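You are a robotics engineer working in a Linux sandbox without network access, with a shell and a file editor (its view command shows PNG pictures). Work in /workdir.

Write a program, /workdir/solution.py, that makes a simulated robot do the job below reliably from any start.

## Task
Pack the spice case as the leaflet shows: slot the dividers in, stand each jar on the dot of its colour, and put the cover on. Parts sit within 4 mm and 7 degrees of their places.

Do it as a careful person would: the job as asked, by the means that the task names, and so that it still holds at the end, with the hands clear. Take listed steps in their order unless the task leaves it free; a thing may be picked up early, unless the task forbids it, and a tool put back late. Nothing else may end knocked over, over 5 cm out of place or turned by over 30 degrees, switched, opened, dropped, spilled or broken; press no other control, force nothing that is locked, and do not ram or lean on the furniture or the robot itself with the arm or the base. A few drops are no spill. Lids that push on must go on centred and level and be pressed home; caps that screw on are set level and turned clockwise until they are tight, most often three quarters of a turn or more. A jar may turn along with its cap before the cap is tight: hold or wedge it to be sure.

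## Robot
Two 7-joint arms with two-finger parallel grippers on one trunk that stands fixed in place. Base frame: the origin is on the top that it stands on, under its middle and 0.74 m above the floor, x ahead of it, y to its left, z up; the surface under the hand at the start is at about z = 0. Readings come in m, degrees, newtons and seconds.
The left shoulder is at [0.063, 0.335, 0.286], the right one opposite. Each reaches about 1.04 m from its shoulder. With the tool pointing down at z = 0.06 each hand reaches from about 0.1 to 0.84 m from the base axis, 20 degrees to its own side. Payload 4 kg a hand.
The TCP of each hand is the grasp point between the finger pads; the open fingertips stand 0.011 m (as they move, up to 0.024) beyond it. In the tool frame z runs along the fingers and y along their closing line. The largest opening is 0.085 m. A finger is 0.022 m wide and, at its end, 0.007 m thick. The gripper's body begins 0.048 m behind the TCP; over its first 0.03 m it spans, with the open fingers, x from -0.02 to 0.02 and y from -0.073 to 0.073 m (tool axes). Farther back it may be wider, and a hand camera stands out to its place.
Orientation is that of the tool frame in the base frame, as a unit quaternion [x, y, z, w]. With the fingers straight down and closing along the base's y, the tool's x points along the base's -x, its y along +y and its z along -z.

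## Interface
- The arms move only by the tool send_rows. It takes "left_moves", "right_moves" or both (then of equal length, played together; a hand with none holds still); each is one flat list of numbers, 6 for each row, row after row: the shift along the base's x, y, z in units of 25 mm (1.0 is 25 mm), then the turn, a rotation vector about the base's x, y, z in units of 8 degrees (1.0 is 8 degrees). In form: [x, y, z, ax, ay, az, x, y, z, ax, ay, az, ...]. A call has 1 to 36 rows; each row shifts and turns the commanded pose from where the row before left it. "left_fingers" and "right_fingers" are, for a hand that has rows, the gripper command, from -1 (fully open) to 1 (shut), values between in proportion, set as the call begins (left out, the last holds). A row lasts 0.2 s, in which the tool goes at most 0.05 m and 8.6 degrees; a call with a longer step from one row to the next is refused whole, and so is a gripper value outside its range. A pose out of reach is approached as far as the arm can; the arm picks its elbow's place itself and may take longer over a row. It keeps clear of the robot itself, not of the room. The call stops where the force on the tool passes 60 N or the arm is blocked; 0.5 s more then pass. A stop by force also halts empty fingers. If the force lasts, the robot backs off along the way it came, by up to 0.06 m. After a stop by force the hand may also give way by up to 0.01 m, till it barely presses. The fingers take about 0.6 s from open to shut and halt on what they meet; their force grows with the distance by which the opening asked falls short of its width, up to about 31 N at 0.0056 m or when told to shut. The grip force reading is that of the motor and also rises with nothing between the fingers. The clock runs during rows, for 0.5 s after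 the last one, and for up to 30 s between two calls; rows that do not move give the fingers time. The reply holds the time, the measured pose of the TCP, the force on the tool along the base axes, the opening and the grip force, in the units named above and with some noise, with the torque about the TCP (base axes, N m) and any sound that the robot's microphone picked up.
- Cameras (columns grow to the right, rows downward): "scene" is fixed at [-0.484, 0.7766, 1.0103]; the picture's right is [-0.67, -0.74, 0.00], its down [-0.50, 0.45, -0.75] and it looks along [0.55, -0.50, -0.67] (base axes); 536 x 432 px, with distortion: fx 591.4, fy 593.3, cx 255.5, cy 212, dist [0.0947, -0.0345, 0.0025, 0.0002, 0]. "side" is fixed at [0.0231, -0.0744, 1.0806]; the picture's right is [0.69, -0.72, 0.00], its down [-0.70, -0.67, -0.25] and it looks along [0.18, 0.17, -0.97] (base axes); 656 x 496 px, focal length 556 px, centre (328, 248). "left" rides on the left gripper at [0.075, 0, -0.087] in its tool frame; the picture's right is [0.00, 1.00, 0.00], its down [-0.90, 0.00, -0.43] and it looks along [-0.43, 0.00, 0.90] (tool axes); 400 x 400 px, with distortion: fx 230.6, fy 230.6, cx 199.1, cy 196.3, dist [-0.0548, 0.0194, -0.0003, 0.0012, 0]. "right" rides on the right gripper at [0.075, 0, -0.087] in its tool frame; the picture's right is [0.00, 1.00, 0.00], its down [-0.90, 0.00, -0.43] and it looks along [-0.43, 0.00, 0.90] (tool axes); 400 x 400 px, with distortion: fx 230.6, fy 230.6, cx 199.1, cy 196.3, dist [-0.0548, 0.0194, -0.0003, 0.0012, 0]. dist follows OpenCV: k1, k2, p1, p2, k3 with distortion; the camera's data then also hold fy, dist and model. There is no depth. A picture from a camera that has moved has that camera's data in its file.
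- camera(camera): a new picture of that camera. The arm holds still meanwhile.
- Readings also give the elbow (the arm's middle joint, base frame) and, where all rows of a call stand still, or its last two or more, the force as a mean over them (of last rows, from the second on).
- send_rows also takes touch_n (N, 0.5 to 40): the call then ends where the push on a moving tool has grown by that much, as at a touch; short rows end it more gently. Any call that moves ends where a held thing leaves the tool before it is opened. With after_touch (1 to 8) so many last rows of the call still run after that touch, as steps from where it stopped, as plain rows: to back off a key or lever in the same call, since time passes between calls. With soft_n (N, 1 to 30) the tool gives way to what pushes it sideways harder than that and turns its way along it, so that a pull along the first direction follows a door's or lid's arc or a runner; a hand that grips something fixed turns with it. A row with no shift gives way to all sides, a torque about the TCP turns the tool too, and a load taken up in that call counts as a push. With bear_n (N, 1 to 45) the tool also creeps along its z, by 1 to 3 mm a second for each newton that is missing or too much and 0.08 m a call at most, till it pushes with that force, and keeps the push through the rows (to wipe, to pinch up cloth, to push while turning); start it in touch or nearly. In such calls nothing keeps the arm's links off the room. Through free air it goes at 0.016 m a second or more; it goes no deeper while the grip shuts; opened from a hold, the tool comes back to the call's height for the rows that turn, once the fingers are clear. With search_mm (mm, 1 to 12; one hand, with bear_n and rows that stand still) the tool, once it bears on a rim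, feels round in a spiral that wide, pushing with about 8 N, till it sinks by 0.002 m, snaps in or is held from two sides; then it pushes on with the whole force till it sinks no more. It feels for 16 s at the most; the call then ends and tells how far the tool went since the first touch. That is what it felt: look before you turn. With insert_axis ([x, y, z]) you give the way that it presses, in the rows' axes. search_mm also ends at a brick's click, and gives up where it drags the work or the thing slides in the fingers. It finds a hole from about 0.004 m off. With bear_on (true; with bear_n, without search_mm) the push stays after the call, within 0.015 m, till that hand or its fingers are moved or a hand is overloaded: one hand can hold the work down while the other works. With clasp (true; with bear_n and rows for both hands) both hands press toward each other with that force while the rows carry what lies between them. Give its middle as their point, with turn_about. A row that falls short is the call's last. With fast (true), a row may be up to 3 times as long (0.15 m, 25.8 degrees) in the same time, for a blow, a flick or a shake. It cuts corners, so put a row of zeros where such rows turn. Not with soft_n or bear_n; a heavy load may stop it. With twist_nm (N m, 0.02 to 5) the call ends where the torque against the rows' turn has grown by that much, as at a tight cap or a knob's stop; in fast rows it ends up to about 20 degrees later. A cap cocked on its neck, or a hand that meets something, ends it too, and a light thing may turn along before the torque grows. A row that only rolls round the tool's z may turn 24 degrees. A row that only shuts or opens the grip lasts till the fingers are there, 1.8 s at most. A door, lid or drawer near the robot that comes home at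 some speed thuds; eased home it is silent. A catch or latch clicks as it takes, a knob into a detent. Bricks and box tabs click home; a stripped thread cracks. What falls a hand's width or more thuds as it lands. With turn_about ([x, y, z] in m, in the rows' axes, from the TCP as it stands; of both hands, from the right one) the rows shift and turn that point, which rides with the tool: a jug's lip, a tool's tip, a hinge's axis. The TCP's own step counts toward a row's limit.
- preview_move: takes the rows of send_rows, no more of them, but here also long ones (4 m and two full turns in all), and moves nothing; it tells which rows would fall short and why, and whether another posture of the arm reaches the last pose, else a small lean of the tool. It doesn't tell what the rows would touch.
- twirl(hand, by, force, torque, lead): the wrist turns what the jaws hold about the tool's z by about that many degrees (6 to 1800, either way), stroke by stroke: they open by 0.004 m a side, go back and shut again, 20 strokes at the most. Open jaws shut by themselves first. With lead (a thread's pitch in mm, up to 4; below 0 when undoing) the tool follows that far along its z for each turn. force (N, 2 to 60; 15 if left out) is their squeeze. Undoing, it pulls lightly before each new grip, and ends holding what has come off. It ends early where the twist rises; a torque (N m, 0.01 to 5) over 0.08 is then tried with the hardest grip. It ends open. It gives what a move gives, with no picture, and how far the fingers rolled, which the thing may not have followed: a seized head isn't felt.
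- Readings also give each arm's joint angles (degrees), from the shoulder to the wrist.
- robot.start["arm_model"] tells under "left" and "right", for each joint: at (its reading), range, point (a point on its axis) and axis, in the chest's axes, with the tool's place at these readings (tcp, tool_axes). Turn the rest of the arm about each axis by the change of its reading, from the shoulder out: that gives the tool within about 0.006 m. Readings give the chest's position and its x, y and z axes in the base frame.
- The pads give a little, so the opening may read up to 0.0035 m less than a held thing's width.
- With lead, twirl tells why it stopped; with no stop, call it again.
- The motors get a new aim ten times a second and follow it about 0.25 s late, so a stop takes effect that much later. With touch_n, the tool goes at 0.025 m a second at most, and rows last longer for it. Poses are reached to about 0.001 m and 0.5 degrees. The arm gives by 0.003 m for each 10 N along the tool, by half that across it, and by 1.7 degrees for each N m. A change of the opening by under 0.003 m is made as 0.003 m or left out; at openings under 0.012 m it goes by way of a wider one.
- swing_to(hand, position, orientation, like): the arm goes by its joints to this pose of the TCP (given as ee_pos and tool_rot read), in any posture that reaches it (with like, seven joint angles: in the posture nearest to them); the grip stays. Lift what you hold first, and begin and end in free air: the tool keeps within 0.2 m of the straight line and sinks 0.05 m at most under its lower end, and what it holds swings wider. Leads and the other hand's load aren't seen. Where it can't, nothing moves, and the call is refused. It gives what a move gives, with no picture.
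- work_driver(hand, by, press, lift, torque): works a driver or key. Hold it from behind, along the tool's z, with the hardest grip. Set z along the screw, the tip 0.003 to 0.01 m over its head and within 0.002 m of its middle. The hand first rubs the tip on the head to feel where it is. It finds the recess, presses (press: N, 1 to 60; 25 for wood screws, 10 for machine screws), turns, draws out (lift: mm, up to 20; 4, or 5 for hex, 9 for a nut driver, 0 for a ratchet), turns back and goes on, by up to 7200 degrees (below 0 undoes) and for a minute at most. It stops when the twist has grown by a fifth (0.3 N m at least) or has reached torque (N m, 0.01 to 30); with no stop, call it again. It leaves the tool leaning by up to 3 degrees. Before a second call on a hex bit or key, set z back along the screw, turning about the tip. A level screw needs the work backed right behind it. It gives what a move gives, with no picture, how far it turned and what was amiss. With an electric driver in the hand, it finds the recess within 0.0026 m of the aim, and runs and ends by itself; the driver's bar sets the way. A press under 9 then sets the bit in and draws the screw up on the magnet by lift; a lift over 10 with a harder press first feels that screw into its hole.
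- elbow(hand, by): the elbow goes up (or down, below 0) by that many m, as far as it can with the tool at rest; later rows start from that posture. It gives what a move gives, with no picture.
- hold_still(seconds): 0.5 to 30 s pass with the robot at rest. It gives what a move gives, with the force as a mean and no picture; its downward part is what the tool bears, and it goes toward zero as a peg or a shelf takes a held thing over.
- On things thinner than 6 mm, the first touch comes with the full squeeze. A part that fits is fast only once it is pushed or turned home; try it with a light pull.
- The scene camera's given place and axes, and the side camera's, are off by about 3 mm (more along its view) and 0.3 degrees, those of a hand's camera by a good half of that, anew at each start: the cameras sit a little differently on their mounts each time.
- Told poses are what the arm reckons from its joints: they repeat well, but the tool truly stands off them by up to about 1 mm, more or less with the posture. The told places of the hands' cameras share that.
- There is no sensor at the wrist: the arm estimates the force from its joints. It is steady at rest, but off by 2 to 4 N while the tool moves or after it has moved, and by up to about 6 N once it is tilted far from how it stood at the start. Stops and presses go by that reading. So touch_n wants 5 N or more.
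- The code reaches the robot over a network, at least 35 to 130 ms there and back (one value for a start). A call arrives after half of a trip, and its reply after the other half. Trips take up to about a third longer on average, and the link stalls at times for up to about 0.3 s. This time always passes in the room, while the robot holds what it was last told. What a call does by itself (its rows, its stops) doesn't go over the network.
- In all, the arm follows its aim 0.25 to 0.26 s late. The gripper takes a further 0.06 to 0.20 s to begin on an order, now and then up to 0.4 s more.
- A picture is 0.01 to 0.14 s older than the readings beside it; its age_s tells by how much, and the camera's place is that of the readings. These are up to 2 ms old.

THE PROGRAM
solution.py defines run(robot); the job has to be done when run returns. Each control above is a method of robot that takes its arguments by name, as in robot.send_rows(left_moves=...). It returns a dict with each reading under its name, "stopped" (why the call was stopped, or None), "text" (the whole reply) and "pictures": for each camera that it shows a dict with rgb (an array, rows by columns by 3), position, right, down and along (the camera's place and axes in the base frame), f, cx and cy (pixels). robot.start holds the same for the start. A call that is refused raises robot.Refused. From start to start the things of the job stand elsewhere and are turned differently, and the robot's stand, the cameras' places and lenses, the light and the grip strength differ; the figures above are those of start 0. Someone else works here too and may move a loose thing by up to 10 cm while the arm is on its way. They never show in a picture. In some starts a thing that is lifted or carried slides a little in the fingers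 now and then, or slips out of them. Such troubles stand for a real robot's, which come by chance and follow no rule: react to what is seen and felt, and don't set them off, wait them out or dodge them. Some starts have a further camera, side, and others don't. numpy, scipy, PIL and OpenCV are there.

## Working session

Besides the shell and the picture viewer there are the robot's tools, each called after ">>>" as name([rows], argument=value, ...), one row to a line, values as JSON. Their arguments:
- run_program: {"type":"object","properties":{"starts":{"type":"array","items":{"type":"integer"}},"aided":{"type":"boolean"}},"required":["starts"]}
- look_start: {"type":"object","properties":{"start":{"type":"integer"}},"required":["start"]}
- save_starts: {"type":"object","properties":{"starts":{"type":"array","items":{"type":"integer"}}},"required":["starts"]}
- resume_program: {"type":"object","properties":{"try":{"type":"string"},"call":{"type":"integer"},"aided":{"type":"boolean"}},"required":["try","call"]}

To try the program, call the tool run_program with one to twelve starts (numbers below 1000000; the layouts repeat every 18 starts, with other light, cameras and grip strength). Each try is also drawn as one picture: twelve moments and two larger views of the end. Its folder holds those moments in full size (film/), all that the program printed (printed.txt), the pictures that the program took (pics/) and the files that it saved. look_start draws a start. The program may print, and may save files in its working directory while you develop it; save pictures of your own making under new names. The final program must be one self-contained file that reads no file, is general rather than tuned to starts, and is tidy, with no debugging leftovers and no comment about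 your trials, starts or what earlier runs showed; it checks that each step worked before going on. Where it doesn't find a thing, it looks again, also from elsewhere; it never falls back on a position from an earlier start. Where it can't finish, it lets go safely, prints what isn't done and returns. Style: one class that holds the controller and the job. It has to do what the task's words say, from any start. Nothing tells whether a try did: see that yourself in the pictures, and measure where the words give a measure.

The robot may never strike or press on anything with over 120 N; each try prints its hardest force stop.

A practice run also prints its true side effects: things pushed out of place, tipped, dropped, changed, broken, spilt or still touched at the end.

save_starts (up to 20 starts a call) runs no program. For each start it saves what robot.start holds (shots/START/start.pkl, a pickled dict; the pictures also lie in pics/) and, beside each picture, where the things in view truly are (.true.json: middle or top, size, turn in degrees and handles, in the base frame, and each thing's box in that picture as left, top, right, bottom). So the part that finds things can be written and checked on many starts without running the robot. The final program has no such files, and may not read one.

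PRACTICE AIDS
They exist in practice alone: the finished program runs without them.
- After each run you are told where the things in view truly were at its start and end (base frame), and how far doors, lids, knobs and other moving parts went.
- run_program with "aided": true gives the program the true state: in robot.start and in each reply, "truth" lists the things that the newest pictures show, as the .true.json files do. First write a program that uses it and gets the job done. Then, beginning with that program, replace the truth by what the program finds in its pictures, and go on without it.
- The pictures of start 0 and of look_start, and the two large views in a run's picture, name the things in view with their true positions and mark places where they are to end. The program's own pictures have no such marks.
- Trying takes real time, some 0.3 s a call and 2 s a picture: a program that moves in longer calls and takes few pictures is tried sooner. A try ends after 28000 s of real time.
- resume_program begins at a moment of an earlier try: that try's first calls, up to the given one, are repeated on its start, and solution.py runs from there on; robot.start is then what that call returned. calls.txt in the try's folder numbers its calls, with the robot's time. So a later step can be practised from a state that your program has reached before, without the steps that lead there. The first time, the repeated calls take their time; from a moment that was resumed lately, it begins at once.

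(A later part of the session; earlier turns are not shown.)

>>> run_program(starts=[5406,6024,6023,6039,6049,6053], aided=true)

```text
start 5406: the program ran to its end; ended at 641 s after 419 calls; force stops 0; side effects: none; picture: runs/040_start5406/film.png
truly, at the start (base frame, m): spice case middle [0.378, 0.054, 0.025], turned -153.0 degrees; long divider middle [0.312, 0.305, 0.031], turned -88.0 degrees; cross divider middle [0.24, 0.37, 0.031], turned -88.0 degrees; cross divider middle [0.245, 0.234, 0.031], turned -88.0 degrees; turmeric jar middle [0.324, -0.408, 0.04], turned -75.0 degrees; paprika jar middle [0.386, -0.09, 0.039], turned -153.0 degrees; mint jar middle [0.274, -0.066, 0.025], turned 10.0 degrees; salt jar middle [0.437, -0.22, 0.044], turned -80.0 degrees; pepper jar middle [0.497, -0.292, 0.039], turned -47.0 degrees; sumac jar middle [0.199, -0.059, 0.035], turned -17.0 degrees; spice case cover middle [0.496, 0.359, 0.046], turned 154.0 degrees; divider board middle [0.347, 0.306, 0.013], turned -88.0 degrees; spice case leaflet middle [0.605, 0.02, 0.133], turned -90.0 degrees; jar board middle [0.33, -0.254, 0.005], turned -86.0 degrees
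truly, at the end (base frame, m): spice case middle [0.379, 0.054, 0.025], turned -153.0 degrees; long divider middle [0.38, 0.054, 0.026], turned -152.0 degrees; cross divider middle [0.355, 0.04, 0.026], turned -62.0 degrees; cross divider middle [0.405, 0.067, 0.026], turned -62.0 degrees; turmeric jar middle [0.443, 0.055, 0.039], turned -3.0 degrees; paprika jar middle [0.393, 0.029, 0.039], turned -110.0 degrees; mint jar middle [0.343, 0.002, 0.039], turned 17.0 degrees; salt jar middle [0.417, 0.105, 0.039], turned -37.0 degrees; pepper jar middle [0.368, 0.079, 0.039], turned -4.0 degrees; sumac jar middle [0.316, 0.053, 0.039], turned -19.0 degrees; spice case cover middle [0.38, 0.053, 0.065], turned 27.0 degrees; divider board middle [0.347, 0.306, 0.013], turned -88.0 degrees; jar board middle [0.33, -0.254, 0.005], turned -86.0 degrees; teal t-shirt middle [0.364, 0.604, 0.04], its own corners (two of the hem, then the upper outer ends) [[0.424, 0.63, 0.005], [0.373, 0.583, 0.005], [0.257, 0.616, 0.005], [0.339, 0.644, 0.005]], the middle of its top edge [0.348, 0.623, 0.083], 17% lying open; clothes basket middle [0.345, 0.592, 0.045], turned -90.0 degrees
The case is packed.

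start 6024: the program ran to its end; ended at 609 s after 396 calls; force stops 0; side effects: none; picture: runs/040_start6024/film.png
truly, at the start (base frame, m): spice case middle [0.303, 0.034, 0.025], turned 5.0 degrees; long divider middle [0.316, 0.317, 0.031], turned -90.0 degrees; cross divider middle [0.246, 0.385, 0.031], turned -90.0 degrees; cross divider middle [0.246, 0.249, 0.031], turned -90.0 degrees; turmeric jar middle [0.47, -0.425, 0.04], turned 176.0 degrees; paprika jar middle [0.219, -0.482, 0.035], turned 54.0 degrees; mint jar middle [0.401, -0.11, 0.039], turned -3.0 degrees; salt jar middle [0.28, -0.246, 0.044], turned 22.0 degrees; pepper jar middle [0.262, -0.101, 0.035], turned 91.0 degrees; sumac jar middle [0.087, -0.065, 0.035], turned -7.0 degrees; spice case cover middle [0.466, 0.367, 0.047], turned 0.0 degrees; spice case leaflet middle [0.605, 0.02, 0.133], turned -90.0 degrees; jar board middle [0.345, -0.27, 0.005], turned -90.0 degrees; divider board middle [0.351, 0.317, 0.013], turned -90.0 degrees
truly, at the end (base frame, m): spice case middle [0.303, 0.033, 0.025], turned 5.0 degrees; long divider middle [0.304, 0.033, 0.026], turned -175.0 degrees; cross divider middle [0.332, 0.035, 0.026], turned -85.0 degrees; cross divider middle [0.276, 0.031, 0.026], turned -86.0 degrees; turmeric jar middle [0.243, 0.057, 0.039], turned -90.0 degrees; paprika jar middle [0.301, 0.061, 0.039], turned -166.0 degrees; mint jar middle [0.358, 0.065, 0.039], turned 31.0 degrees; salt jar middle [0.249, 0.0, 0.039], turned 72.0 degrees; pepper jar middle [0.305, 0.004, 0.039], turned 95.0 degrees; sumac jar middle [0.361, 0.009, 0.039], turned -62.0 degrees; spice case cover middle [0.304, 0.032, 0.065], turned 5.0 degrees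; divider board middle [0.35, 0.317, 0.013], turned -90.0 degrees; jar board middle [0.345, -0.27, 0.005], turned -90.0 degrees; teal t-shirt middle [0.364, 0.604, 0.04], its own corners (two of the hem, then the upper outer ends) [[0.424, 0.63, 0.005], [0.373, 0.583, 0.005], [0.257, 0.616, 0.005], [0.339, 0.644, 0.005]], the middle of its top edge [0.348, 0.623, 0.083], 17% lying open; clothes basket middle [0.345, 0.592, 0.045], turned -90.0 degrees
The case is packed.

start 6023: the program ran to its end; ended at 1105 s after 701 calls; force stops 0; side effects: none; picture: runs/040_start6023/film.png
truly, at the start (base frame, m): spice case middle [0.297, 0.177, 0.025], turned 7.0 degrees; long divider middle [0.286, 0.408, 0.031], turned -87.0 degrees; cross divider middle [0.212, 0.472, 0.031], turned -87.0 degrees; cross divider middle [0.22, 0.336, 0.031], turned -87.0 degrees; turmeric jar middle [0.399, -0.297, 0.044], turned 102.0 degrees; paprika jar middle [0.477, -0.211, 0.044], turned 8.0 degrees; mint jar middle [0.316, -0.39, 0.035], turned -55.0 degrees; salt jar middle [0.255, -0.06, 0.044], turned 24.0 degrees; pepper jar middle [0.369, -0.043, 0.044], turned -133.0 degrees; sumac jar middle [0.351, 0.04, 0.035], turned 162.0 degrees; spice case cover middle [0.477, 0.451, 0.045], turned 92.0 degrees; jar board middle [0.345, -0.17, 0.005], turned -90.0 degrees; spice case leaflet middle [0.602, 0.111, 0.133], turned -89.0 degrees; divider board middle [0.321, 0.41, 0.013], turned -87.0 degrees
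truly, at the end (base frame, m): spice case middle [0.298, 0.177, 0.025], turned 8.0 degrees; long divider middle [0.298, 0.178, 0.026], turned -172.0 degrees; cross divider middle [0.326, 0.181, 0.026], turned 98.0 degrees; cross divider middle [0.27, 0.174, 0.026], turned -81.0 degrees; turmeric jar middle [0.237, 0.199, 0.039], turned 170.0 degrees; paprika jar middle [0.294, 0.206, 0.039], turned 61.0 degrees; mint jar middle [0.35, 0.213, 0.039], turned 14.0 degrees; salt jar middle [0.245, 0.142, 0.039], turned 31.0 degrees; pepper jar middle [0.302, 0.149, 0.039], turned -111.0 degrees; sumac jar middle [0.357, 0.157, 0.039], turned 170.0 degrees; spice case cover middle [0.298, 0.176, 0.065], turned 7.0 degrees; divider board middle [0.318, 0.41, 0.013], turned -87.0 degrees; jar board middle [0.345, -0.17, 0.005], turned -90.0 degrees; spice case leaflet middle [0.602, 0.111, 0.133], turned -89.0 degrees; clothes basket middle [0.345, 0.692, 0.045], turned -90.0 degrees; teal t-shirt middle [0.364, 0.704, 0.04], its own corners (two of the hem, then the upper outer ends) [[0.424, 0.73, 0.005], [0.373, 0.683, 0.005], [0.257, 0.716, 0.005], [0.339, 0.744, 0.005]], the middle of its top edge [0.348, 0.723, 0.083], 17% lying open
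The case is packed.

start 6039: the program ran to its end; ended at 680 s after 444 calls; force stops 0; side effects: none; picture: runs/040_start6039/film.png
truly, at the start (base frame, m): spice case middle [0.336, -0.085, 0.025], turned 27.0 degrees; long divider middle [0.31, 0.21, 0.031], turned -90.0 degrees; cross divider middle [0.24, 0.278, 0.031], turned -90.0 degrees; cross divider middle [0.24, 0.142, 0.031], turned -90.0 degrees; turmeric jar middle [0.217, -0.576, 0.035], turned -23.0 degrees; paprika jar middle [0.43, -0.32, 0.044], turned -24.0 degrees; mint jar middle [0.351, -0.27, 0.044], turned 123.0 degrees; salt jar middle [0.48, -0.524, 0.04], turned -20.0 degrees; pepper jar middle [0.039, -0.177, 0.035], turned 162.0 degrees; sumac jar middle [0.154, -0.475, 0.025], turned 84.0 degrees; spice case cover middle [0.428, 0.278, 0.047], turned -175.0 degrees; spice case leaflet middle [0.604, -0.056, 0.133], turned -89.0 degrees; jar board middle [0.345, -0.37, 0.005], turned -90.0 degrees; divider board middle [0.345, 0.21, 0.013], turned -90.0 degrees
truly, at the end (base frame, m): spice case middle [0.338, -0.085, 0.025], turned 27.0 degrees; long divider middle [0.338, -0.084, 0.026], turned -154.0 degrees; cross divider middle [0.312, -0.097, 0.026], turned -63.0 degrees; cross divider middle [0.363, -0.072, 0.026], turned -63.0 degrees; turmeric jar middle [0.273, -0.085, 0.039], turned 109.0 degrees; paprika jar middle [0.324, -0.059, 0.039], turned 17.0 degrees; mint jar middle [0.374, -0.034, 0.039], turned 149.0 degrees; salt jar middle [0.299, -0.135, 0.039], turned 51.0 degrees; pepper jar middle [0.35, -0.11, 0.039], turned 98.0 degrees; sumac jar middle [0.401, -0.084, 0.039], turned -20.0 degrees; spice case cover middle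 [0.338, -0.084, 0.065], turned -153.0 degrees; jar board middle [0.345, -0.37, 0.005], turned -90.0 degrees; teal t-shirt middle [0.364, 0.504, 0.04], its own corners (two of the hem, then the upper outer ends) [[0.424, 0.53, 0.005], [0.373, 0.483, 0.005], [0.257, 0.516, 0.005], [0.339, 0.544, 0.005]], the middle of its top edge [0.348, 0.523, 0.083], 17% lying open; clothes basket middle [0.345, 0.492, 0.045], turned -90.0 degrees; divider board middle [0.344, 0.21, 0.013], turned -90.0 degrees; spice case leaflet middle [0.604, -0.056, 0.133], turned -89.0 degrees
The case is packed.

start 6049: the program ran to its end; ended at 867 s after 536 calls; force stops 0; side effects: none; picture: runs/040_start6049/film.png
truly, at the start (base frame, m): spice case middle [0.347, -0.073, 0.025], turned -119.0 degrees; long divider middle [0.306, 0.225, 0.031], turned -91.0 degrees; cross divider middle [0.238, 0.294, 0.031], turned -91.0 degrees; cross divider middle [0.235, 0.158, 0.031], turned -91.0 degrees; turmeric jar middle [0.139, -0.151, 0.035], turned 105.0 degrees; paprika jar middle [0.27, -0.314, 0.044], turned 51.0 degrees; mint jar middle [0.374, -0.571, 0.035], turned 136.0 degrees; salt jar middle [0.161, -0.518, 0.035], turned -169.0 degrees; pepper jar middle [0.345, -0.467, 0.044], turned -12.0 degrees; sumac jar middle [0.154, -0.448, 0.025], turned 96.0 degrees; spice case cover middle [0.454, 0.233, 0.047], turned -175.0 degrees; spice case leaflet middle [0.605, -0.08, 0.133], turned -90.0 degrees; divider board middle [0.341, 0.224, 0.013], turned -91.0 degrees
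truly, at the end (base frame, m): spice case middle [0.347, -0.073, 0.025], turned -119.0 degrees; long divider middle [0.347, -0.074, 0.026], turned -119.0 degrees; cross divider middle [0.333, -0.099, 0.026], turned 151.0 degrees; cross divider middle [0.362, -0.048, 0.026], turned -29.0 degrees; turmeric jar middle [0.4, -0.038, 0.039], turned 76.0 degrees; paprika jar middle [0.371, -0.087, 0.039], turned 98.0 degrees; mint jar middle [0.344, -0.138, 0.039], turned -163.0 degrees; salt jar middle [0.35, -0.01, 0.039], turned -48.0 degrees; pepper jar middle [0.322, -0.06, 0.039], turned 49.0 degrees; sumac jar middle [0.296, -0.11, 0.039], turned 64.0 degrees; spice case cover middle [0.347, -0.074, 0.065], turned 61.0 degrees; jar board middle [0.345, -0.37, 0.005], turned -90.0 degrees; teal t-shirt middle [0.364, 0.504, 0.04], its own corners (two of the hem, then the upper outer ends) [[0.424, 0.53, 0.005], [0.373, 0.483, 0.005], [0.257, 0.516, 0.005], [0.339, 0.544, 0.005]], the middle of its top edge [0.348, 0.523, 0.083], 17% lying open; clothes basket middle [0.345, 0.492, 0.045], turned -90.0 degrees; divider board middle [0.341, 0.224, 0.013], turned -91.0 degrees; spice case leaflet middle [0.605, -0.08, 0.133], turned -90.0 degrees
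The case is packed.

start 6053: the program ran to its end; ended at 920 s after 566 calls; force stops 0; side effects: none; picture: runs/040_start6053/film.png
truly, at the start (base frame, m): spice case middle [0.356, 0.125, 0.025], turned -43.0 degrees; long divider middle [0.312, 0.415, 0.031], turned -90.0 degrees; cross divider middle [0.242, 0.484, 0.031], turned -90.0 degrees; cross divider middle [0.241, 0.348, 0.031], turned -90.0 degrees; turmeric jar middle [0.337, -0.271, 0.044], turned 104.0 degrees; paprika jar middle [0.43, -0.379, 0.035], turned -137.0 degrees; mint jar middle [0.268, -0.136, 0.044], turned -157.0 degrees; salt jar middle [0.405, -0.132, 0.044], turned -133.0 degrees; pepper jar middle [0.062, -0.182, 0.035], turned -9.0 degrees; sumac jar middle [0.513, -0.208, 0.035], turned 117.0 degrees; spice case cover middle [0.415, 0.414, 0.047], turned -90.0 degrees; divider board middle [0.347, 0.415, 0.013], turned -90.0 degrees; spice case leaflet middle [0.605, 0.12, 0.133], turned -90.0 degrees; jar board middle [0.341, -0.196, 0.005], turned -90.0 degrees; teal t-shirt middle [0.364, 0.704, 0.04], its own corners (two of the hem, then the upper outer ends) [[0.424, 0.73, 0.005], [0.373, 0.683, 0.005], [0.257, 0.716, 0.005], [0.339, 0.744, 0.005]], the middle of its top edge [0.348, 0.723, 0.083], 17% lying open; clothes basket middle [0.345, 0.692, 0.045], turned -90.0 degrees
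truly, at the end (base frame, m): spice case middle [0.357, 0.125, 0.025], turned -43.0 degrees; long divider middle [0.357, 0.125, 0.026], turned 137.0 degrees; cross divider middle [0.378, 0.106, 0.026], turned -133.0 degrees; turmeric jar middle [0.333, 0.185, 0.039], turned 151.0 degrees; paprika jar middle [0.375, 0.146, 0.039], turned -89.0 degrees; mint jar middle [0.417, 0.107, 0.039], turned -140.0 degrees; salt jar middle [0.295, 0.143, 0.039], turned -101.0 degrees; pepper jar middle [0.338, 0.104, 0.039], turned 39.0 degrees; sumac jar middle [0.38, 0.066, 0.039], turned 165.0 degrees; spice case cover middle [0.357, 0.125, 0.065], turned 138.0 degrees; divider board middle [0.346, 0.415, 0.013], turned -90.0 degrees; jar board middle [0.341, -0.196, 0.005], turned -90.0 degrees; spice case leaflet middle [0.605, 0.12, 0.133], turned -90.0 degrees; clothes basket middle [0.345, 0.692, 0.045], turned -90.0 degrees; teal t-shirt middle [0.364, 0.704, 0.04], its own corners (two of the hem, then the upper outer ends) [[0.424, 0.73, 0.005], [0.373, 0.683, 0.005], [0.257, 0.716, 0.005], [0.339, 0.744, 0.005]], the middle of its top edge [0.348, 0.723, 0.083], 17% lying open
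The case is packed.
```

```bash
cd /workdir; for s in 5406 6024 6023 6039 6049 6053; do echo "== $s slips: $(grep -c hold_still runs/040_start$s/calls.txt)"; grep -E "SEARCH|REVIEW|SLIPPED|FAILED|NO PLAN|ASKEW|OUT|END|HANDOVER|TUCK|dots" runs/040_start$s/log.txt | cut -c1-200 | head -40; done
```

```text
== 5406 slips: 0
 48   84 dots True {'mint': (np.float64(-1.0), np.float64(-0.5)), 'paprika': (np.float64(0.0), np.float64(-0.5)), 'turmeric': (np.float64(1.0), np.float64(-0.5)), 'sumac': (np.float64(-1.0), np.float6
232  363 NO PLAN mint 24
246  385 HANDOVER mint
419  641 END ['long divider', 'second cross divider', 'first cross divider', 'turmeric', 'paprika', 'mint', 'sumac', 'salt', 'pepper', 'cover'] real 1010 cpu 114 MB 345 pics 102
== 6024 slips: 0
 49   85 dots True {'mint': (np.float64(-1.0), np.float64(-0.5)), 'paprika': (np.float64(0.0), np.float64(-0.5)), 'turmeric': (np.float64(1.0), np.float64(-0.5)), 'sumac': (np.float64(-1.0), np.float6
396  610 END ['long divider', 'second cross divider', 'first cross divider', 'turmeric', 'paprika', 'mint', 'pepper', 'salt', 'sumac', 'cover'] real 1012 cpu 107 MB 338 pics 98
== 6023 slips: 1
 49   83 dots True {'mint': (np.float64(-1.0), np.float64(-0.5)), 'paprika': (np.float64(0.0), np.float64(-0.5)), 'turmeric': (np.float64(1.0), np.float64(-0.5)), 'sumac': (np.float64(-1.0), np.float6
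162  255 SLIPPED second cross divider [0.22 0.31 0.1 ]
165  261 REVIEW second cross divider [0.22 0.34 0.09]
239  370   OUT right [-0.03 -0.44  0.68] edge 0.46 drive drive
240  371   OUT right [-0.03 -0.44  0.68] edge 0.46 drive drive
241  373   OUT right [-0.02 -0.43  0.69] edge 0.46 drive drive
258  388   TRAVEL FAILED right [ 0.35 -0.36  0.3 ] [0.14 0.02 0.26] [48.5, -1.4, -57.2, 133.9, 61.2, 41.3, 72.6]
262  395   OUT right [-0.03 -0.44  0.68] edge 0.46 drive drive
263  396   OUT right [-0.03 -0.44  0.68] edge 0.46 drive drive
264  398   OUT right [-0.04 -0.43  0.68] edge 0.46 drive drive
317  477 REVIEW mint [ 0.32 -0.39  0.03]
375  548 ASKEW second cross divider -5.5 (0.269 0.173 0.026 t0 y-88) err [-0.6 -0.1 -0.2] tilt 1 yaw -4.9
388  582 REVIEW second cross divider [0.31 0.18 0.03]
438  656 ASKEW second cross divider 6.7 (0.270 0.173 0.026 t0 y-76) err [-1.1 -1.   0.2] tilt 0 yaw +0.4
446  700 REVIEW second cross divider [0.29 0.18 0.03]
494  769 ASKEW second cross divider 2.4 (0.270 0.173 0.026 t0 y-80) err [-0.4 -0.8  0.4] tilt 3 yaw +1.1
701 1105 END ['long divider', 'turmeric', 'first cross divider', 'second cross divider', 'mint', 'paprika', 'salt', 'pepper', 'sumac', 'cover'] real 1649 cpu 207 MB 508 pics 156
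== 6039 slips: 0
 48   81 dots True {'mint': (np.float64(-1.0), np.float64(-0.5)), 'paprika': (np.float64(0.0), np.float64(-0.5)), 'turmeric': (np.float64(1.0), np.float64(-0.5)), 'sumac': (np.float64(-1.0), np.float6
159  254   TRAVEL FAILED right [ 0.35 -0.36  0.3 ] [ 0.21 -0.1   0.21] [68.0, 13.5, -42.3, 137.9, 55.0, 66.0, 30.1]
292  454 NO PLAN sumac 24
308  478 HANDOVER sumac
354  545 SEARCH pepper
444  680 END ['long divider', 'first cross divider', 'second cross divider', 'mint', 'paprika', 'turmeric', 'salt', 'sumac', 'pepper', 'cover'] real 1175 cpu 120 MB 341 pics 106
== 6049 slips: 2
  1    1   OUT right [ 0.18 -0.47  0.66] edge 0.5 run run
  2    3   OUT right [ 0.18 -0.47  0.66] edge 0.5 survey run
  3    4   OUT right [ 0.18 -0.47  0.66] edge 0.5 run run
 48   83 dots True {'mint': (np.float64(-1.0), np.float64(-0.5)), 'paprika': (np.float64(0.0), np.float64(-0.5)), 'turmeric': (np.float64(1.0), np.float64(-0.5)), 'sumac': (np.float64(-1.0), np.float6
 95  170 SLIPPED second cross divider [0.23 0.13 0.11]
 98  177 REVIEW second cross divider [0.23 0.16 0.09]
370  590 NO PLAN sumac 24
383  614 HANDOVER sumac
446  709   TRAVEL FAILED left [ 0.35 -0.07  0.16] [0.44 0.18 0.18] [-119.1, -33.8, -115.7, 104.0, -33.8, 64.2, 31.0]
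446  709 SLIPPED cover [0.44 0.18 0.18]
449  716 REVIEW cover [0.44 0.18 0.14]
536  867 END ['long divider', 'turmeric', 'paprika', 'mint', 'pepper', 'salt', 'sumac', 'first cross divider', 'second cross divider', 'cover'] real 1369 cpu 132 MB 493 pics 132
== 6053 slips: 0
 49   85 dots True {'mint': (np.float64(1.0), np.float64(0.5)), 'paprika': (np.float64(0.0), np.float64(0.5)), 'turmeric': (np.float64(-1.0), np.float64(0.5)), 'sumac': (np.float64(1.0), np.float64(-0
 49   85 SEARCH long divider
 55  121 NO PLAN long divider 2
 61  137 REVIEW long divider [0.36 0.19 0.05]
320  531   TUCK right [ 0.22 -0.34  0.67] -> [ 0.21 -0.31  0.68] top [ 0.2  -0.29  0.68] tool moved 0.3 mm 0.1 deg, 1.5 s [ 10.  21. -11. 110.   4.  49. -41.]
396  655 REVIEW sumac [ 0.51 -0.21  0.03]
449  728   TUCK right [ 0.22 -0.35  0.68] -> [ 0.2  -0.31  0.68] top [ 0.2  -0.3   0.68] tool moved 0.3 mm 0.1 deg, 1.6 s [11. 20. -5. 90.  1. 67. 63.]
566  920 END ['long divider', 'turmeric', 'mint', 'paprika', 'salt', 'first cross divider', 'second cross divider', 'sumac', 'pepper', 'cover'] real 1407 cpu 219 MB 477 pics 131
```

View /workdir/runs/040_start6053/film.png

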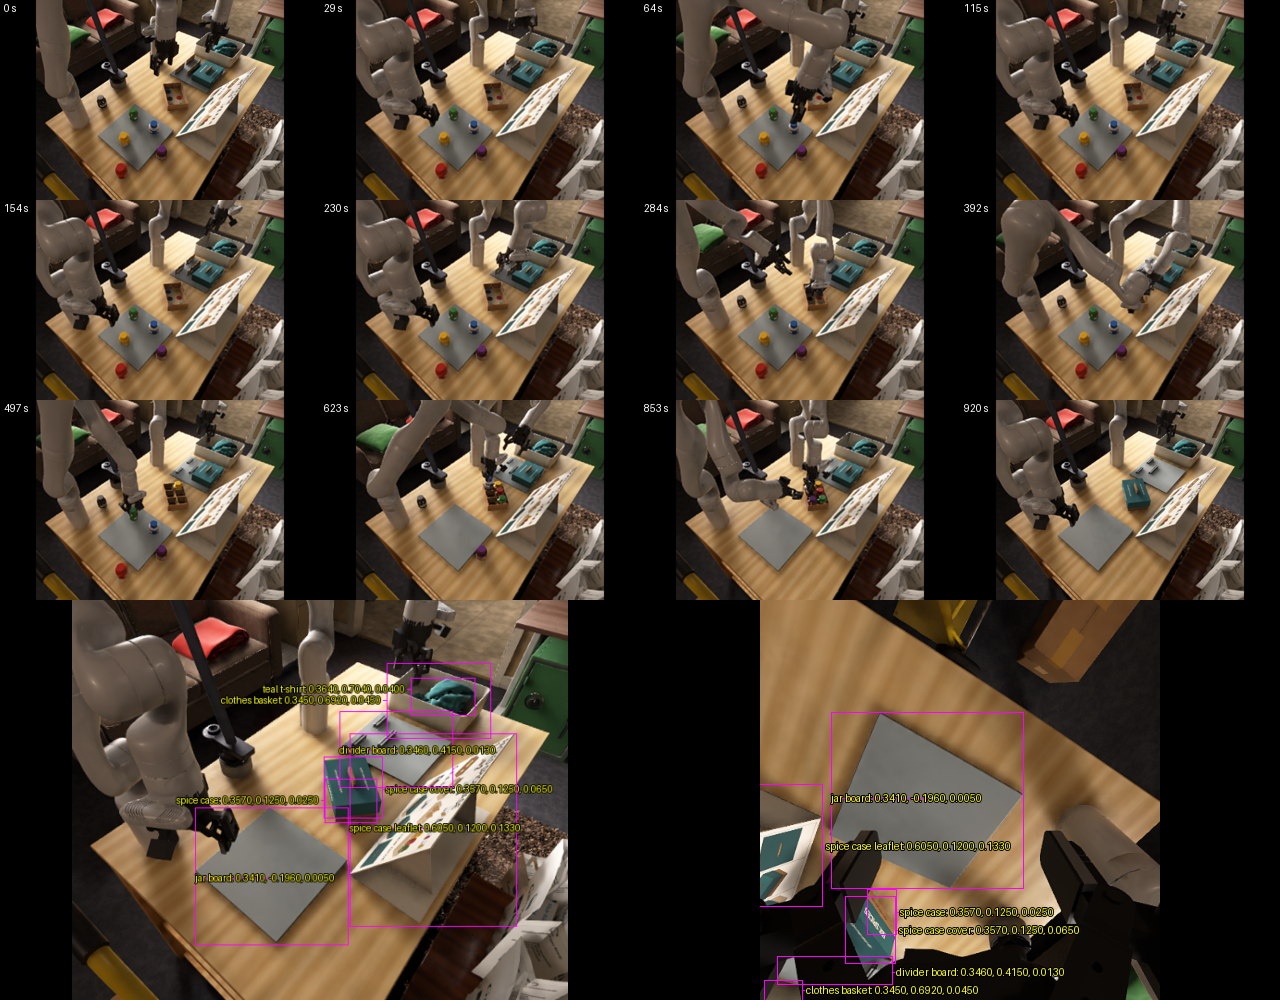

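```bash
cd /workdir; head -60 runs/040_start6053/log.txt | cut -c1-220
```

```text
  5   11   swing left [87.8, 14.4, 110.8, 104.8, -13.7, 80.6, -154.0] [10.9, -1.4, 17.0, 109.4, 0.2, 72.1, -54.2]
  6   23   swing right [23.2, 0.3, 8.5, 102.1, -0.1, 77.6, 165.3] [8.5, -1.5, 14.2, 109.4, 0.5, 71.9, -54.4]
 29   57   swing left [41.9, -2.8, 46.8, 109.9, 2.0, 72.3, -56.0] [1.1, -1.4, 6.9, 109.3, 0.4, 71.9, -54.1]
 49   85   swing right [33.3, -2.3, 38.5, 110.0, 1.4, 72.2, -55.4] [2.6, -1.3, 8.5, 109.2, 0.4, 72.1, -54.3]
 49   85 mount left [-0.47 -0.17 -0.46] [ 0.27 -0.41 -0.  ] 5
 49   85 mount right [-1.04 -0.7   1.5 ] [ 0.29 -0.47 -0.  ] 5
 49   85     refine leaflet [0, 1, 2] q 0.81 c 0.65 n 221 (0.509 0.121 0.023 t0 y-0)
 49   85     refine leaflet [0, 1, 2] q 0.81 c 0.65 n 221 (0.509 0.121 0.023 t0 y-0)
 49   85     refine leaflet [0, 1, 2] q 0.56 c 0.55 n 242 (0.509 0.018 0.022 t0 y-0)
 49   85   find leaflet (0.509 0.121 0.023 t0 y-0)
 49   85     refine case [0, 1, 2] q 0.65 c 0.66 n 1269 (0.356 0.124 0.025 t0 y137) err [ 0.  -0.8 -0.3] tilt 0 yaw -0.3
 49   85     refine case [0, 1, 2] q 0.65 c 0.67 n 1269 (0.356 0.124 0.025 t0 y-43) err [ 0.  -0.8 -0.2] tilt 0 yaw -0.3
 49   85     refine case [0, 1, 2] q 0.42 c 0.52 n 1261 (0.396 0.125 0.025 t0 y47) err [40.3  0.3 -0.2] tilt 0 yaw +89.7
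 49   85   find case (0.356 0.124 0.025 t0 y-43) err [ 0.  -0.8 -0.2] tilt 0 yaw -0.3
 49   85     refine cover [0, 1, 2] q 0.76 c 0.94 n 447 (0.414 0.414 0.048 t0 y90) err [-0.9  0.4  1.2] tilt 0 yaw -0.5
 49   85     refine cover [0, 1, 2] q 0.42 c 0.58 n 397 (0.443 0.414 0.048 t1 y90) err [27.6  0.2  0.8] tilt 0 yaw -0.3
 49   85     refine cover [0, 1, 2] q 0.49 c 0.62 n 551 (0.377 0.415 0.046 t3 y89) err [-37.5   0.8  -0.6] tilt 0 yaw -0.5
 49   85   find cover (0.414 0.414 0.048 t0 y90) err [-0.9  0.4  1.2] tilt 0 yaw -0.5
 49   85     refine rack [0, 1, 2] q 0.27 c 0.61 n 1142 (0.344 -0.234 0.013 t0 y-0) err [  -3.2 -648.7    0.2] tilt 0 yaw +89.6
 49   85     refine rack [0, 1, 2] q 0.30 c 0.62 n 1009 (0.335 -0.304 0.012 t0 y-0) err [ -11.9 -718.7   -0.9] tilt 0 yaw +89.8
 49   85     refine rack [0, 1, 2] q 0.34 c 0.60 n 1184 (0.300 -0.195 0.011 t0 y-90) err [ -47.2 -609.7   -1.5] tilt 0 yaw -0.4
 49   85     refine rack [0, 1, 2] q 0.32 c 0.60 n 1059 (0.401 -0.196 0.011 t0 y90) err [  54.5 -610.7   -1.6] tilt 0 yaw -0.4
 49   85     refine rack [0, 1, 2] q 0.33 c 0.55 n 864 (0.444 -0.196 0.012 t0 y90) err [  97.2 -611.2   -1.2] tilt 0 yaw -0.4
 49   85     refine rack [0, 1, 2] q 0.18 c 0.56 n 1049 (0.417 -0.232 0.013 t0 y-2) err [  70.4 -647.4   -0.2] tilt 0 yaw +87.6
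 49   85     refine rack [0, 1, 2] q 0.52 c 0.59 n 469 (0.389 0.415 0.012 t0 y90) err [41.7 -0.2 -1.3] tilt 0 yaw -0.4
 49   85     refine rack [0, 1, 2] q 0.17 c 0.54 n 998 (0.429 -0.260 0.013 t0 y72) err [  82.1 -674.9   -0.1] tilt 0 yaw -18.2
 49   85     refine rack [0, 1, 2] q 0.17 c 0.50 n 1025 (0.413 -0.185 0.012 t0 y61) err [  66.1 -600.2   -1.5] tilt 0 yaw -29.4
 49   85     refine rack [0, 1, 2] q 0.32 c 0.56 n 804 (0.461 -0.196 0.012 t0 y90) err [ 114.4 -611.2   -1.2] tilt 0 yaw -0.4
 49   85     refine rack [0, 1, 2] q 0.22 c 0.58 n 969 (0.336 -0.084 0.011 t0 y180) err [ -10.6 -499.4   -1.7] tilt 0 yaw +89.5
 49   85     refine rack [0, 1, 2] q 0.30 c 0.59 n 1127 (0.241 -0.194 0.012 t0 y-91) err [-106.2 -609.2   -1.4] tilt 0 yaw -0.5
 49   85     refine rack [0, 1, 2] q 0.31 c 0.57 n 1136 (0.259 -0.194 0.011 t0 y-90) err [ -88.5 -609.4   -1.6] tilt 0 yaw -0.5
 49   85     refine rack [0, 1, 2] q 0.17 c 0.55 n 1093 (0.286 -0.268 0.013 t0 y-68) err [ -60.8 -683.1   -0.4] tilt 0 yaw +21.9
 49   85     refine rack [0, 1, 2] q 0.26 c 0.54 n 734 (0.342 0.306 0.012 t0 y-0) err [  -5.  -108.7   -0.7] tilt 0 yaw +89.8
 49   85     refine rack [0, 1, 2] q 0.17 c 0.54 n 1107 (0.251 -0.261 0.013 t0 y-74) err [ -95.7 -676.2    0.4] tilt 0 yaw +16.0
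 49   85     refine rack [0, 1, 2] q 0.52 c 0.59 n 468 (0.389 0.415 0.012 t0 y90) err [41.8 -0.2 -1.3] tilt 0 yaw -0.4
 49   85     refine rack [0, 1, 2] q 0.25 c 0.54 n 734 (0.342 0.306 0.012 t0 y-0) err [  -4.8 -108.8   -0.5] tilt 0 yaw +89.8
 49   85     refine rack [0, 1, 2] q 0.25 c 0.55 n 548 (0.389 0.295 0.011 t0 y91) err [  42.1 -119.5   -1.7] tilt 0 yaw +1.4
 49   85     refine rack [0, 1, 2] q 0.22 c 0.51 n 646 (0.387 0.308 0.013 t0 y4) err [  39.8 -106.8   -0.3] tilt 0 yaw -86.2
 49   85     refine rack [0, 1, 2] q 0.46 c 0.47 n 439 (0.452 0.414 0.012 t0 y90) err [104.7  -0.5  -0.9] tilt 0 yaw -0.3
 49   85     refine rack [0, 1, 2] q 0.14 c 0.54 n 956 (0.224 -0.087 0.012 t0 y-136) err [-122.9 -501.9   -0.5] tilt 0 yaw -45.7
 49   85     refine rack [0, 1, 2] q 0.19 c 0.53 n 763 (0.537 -0.215 0.012 t0 y-10) err [ 189.8 -630.    -1.1] tilt 0 yaw +80.3
 49   85     refine rack [0, 1, 2] q 0.56 c 0.51 n 750 (0.346 0.415 0.012 t0 y-90) err [-0.8  0.  -1.5] tilt 0 yaw -0.4
 49   85     refine rack [0, 1, 2] q 0.25 c 0.56 n 732 (0.342 0.304 0.012 t0 y-0) err [  -5.3 -110.6   -0.7] tilt 0 yaw +89.5
 49   85     refine rack [0, 1, 2] q 0.31 c 0.51 n 240 (0.533 0.419 0.013 t0 y179) err [185.6   3.6  -0.5] tilt 0 yaw +89.3
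 49   85     refine rack [0, 1, 2] q 0.14 c 0.49 n 337 (0.533 0.354 0.013 t0 y142) err [185.8 -61.1  -0.3] tilt 0 yaw +51.8
 49   85     refine rack [0, 1, 2] q 0.49 c 0.46 n 532 (0.343 0.421 0.013 t0 y180) err [-4.   5.6 -0.1] tilt 0 yaw +89.6
 49   85     refine rack [0, 1, 2] q 0.22 c 0.54 n 662 (0.590 -0.187 0.012 t0 y-86) err [ 242.9 -601.6   -1.2] tilt 0 yaw +4.4
 49   85     refine rack [0, 1, 2] q 0.22 c 0.47 n 600 (0.395 0.173 0.012 t0 y178) err [  47.7 -241.8   -1. ] tilt 0 yaw +87.7
 49   85     refine rack [0, 1, 2] q 0.25 c 0.42 n 211 (0.595 0.415 0.012 t0 y-90) err [247.8  -0.2  -1.4] tilt 0 yaw +0.4
 49   85     refine rack [0, 1, 2] q 0.24 c 0.49 n 502 (0.359 0.435 0.012 t0 y169) err [11.6 19.9 -1.3] tilt 0 yaw +78.8
 49   85   find rack (0.389 0.415 0.012 t0 y90) err [41.7 -0.2 -1.3] tilt 0 yaw -0.4
 49   85     refine tray [0, 1, 2] q 0.81 c 0.87 n 712 (0.340 -0.195 0.003 t0 y90) err [-0.9  1.1 -1.8] tilt 0 yaw -0.4
 49   85     refine tray [0, 1, 2] q 0.52 c 0.85 n 712 (0.344 -0.190 0.005 t0 y-0) err [3.2 5.6 0. ] tilt 0 yaw +89.6
 49   85     refine tray [0, 1, 2] q 0.42 c 0.69 n 575 (0.424 -0.196 0.004 t0 y-90) err [82.8  0.2 -1.2] tilt 0 yaw -0.4
 49   85   find tray (0.340 -0.195 0.003 t0 y90) err [-0.9  1.1 -1.8] tilt 0 yaw -0.4
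 49   85     refine basket [0, 1, 2] q 0.23 c 0.02 n 415 (0.346 0.412 0.046 t0 y-0) err [   0.8 -280.3    0.8] tilt 0 yaw +89.7
 49   85     refine basket [0, 1, 2] q 0.21 c 0.03 n 408 (0.348 0.435 0.046 t0 y-1) err [   3.4 -257.     0.6] tilt 0 yaw +89.5
 49   85     refine basket [0, 1, 2] q 0.30 c 0.08 n 375 (0.349 0.476 0.046 t0 y-0) err [   3.9 -216.1    0.8] tilt 0 yaw +90.0
 49   85     refine basket [0, 1, 2] q 0.27 c 0.05 n 398 (0.372 0.412 0.046 t0 y-0) err [  27.  -280.4    0.9] tilt 0 yaw +89.6
 49   85     refine basket [0, 1, 2] q 0.25 c 0.04 n 390 (0.372 0.435 0.045 t0 y-0) err [  27.2 -257.5    0.2] tilt 0 yaw +89.6
```

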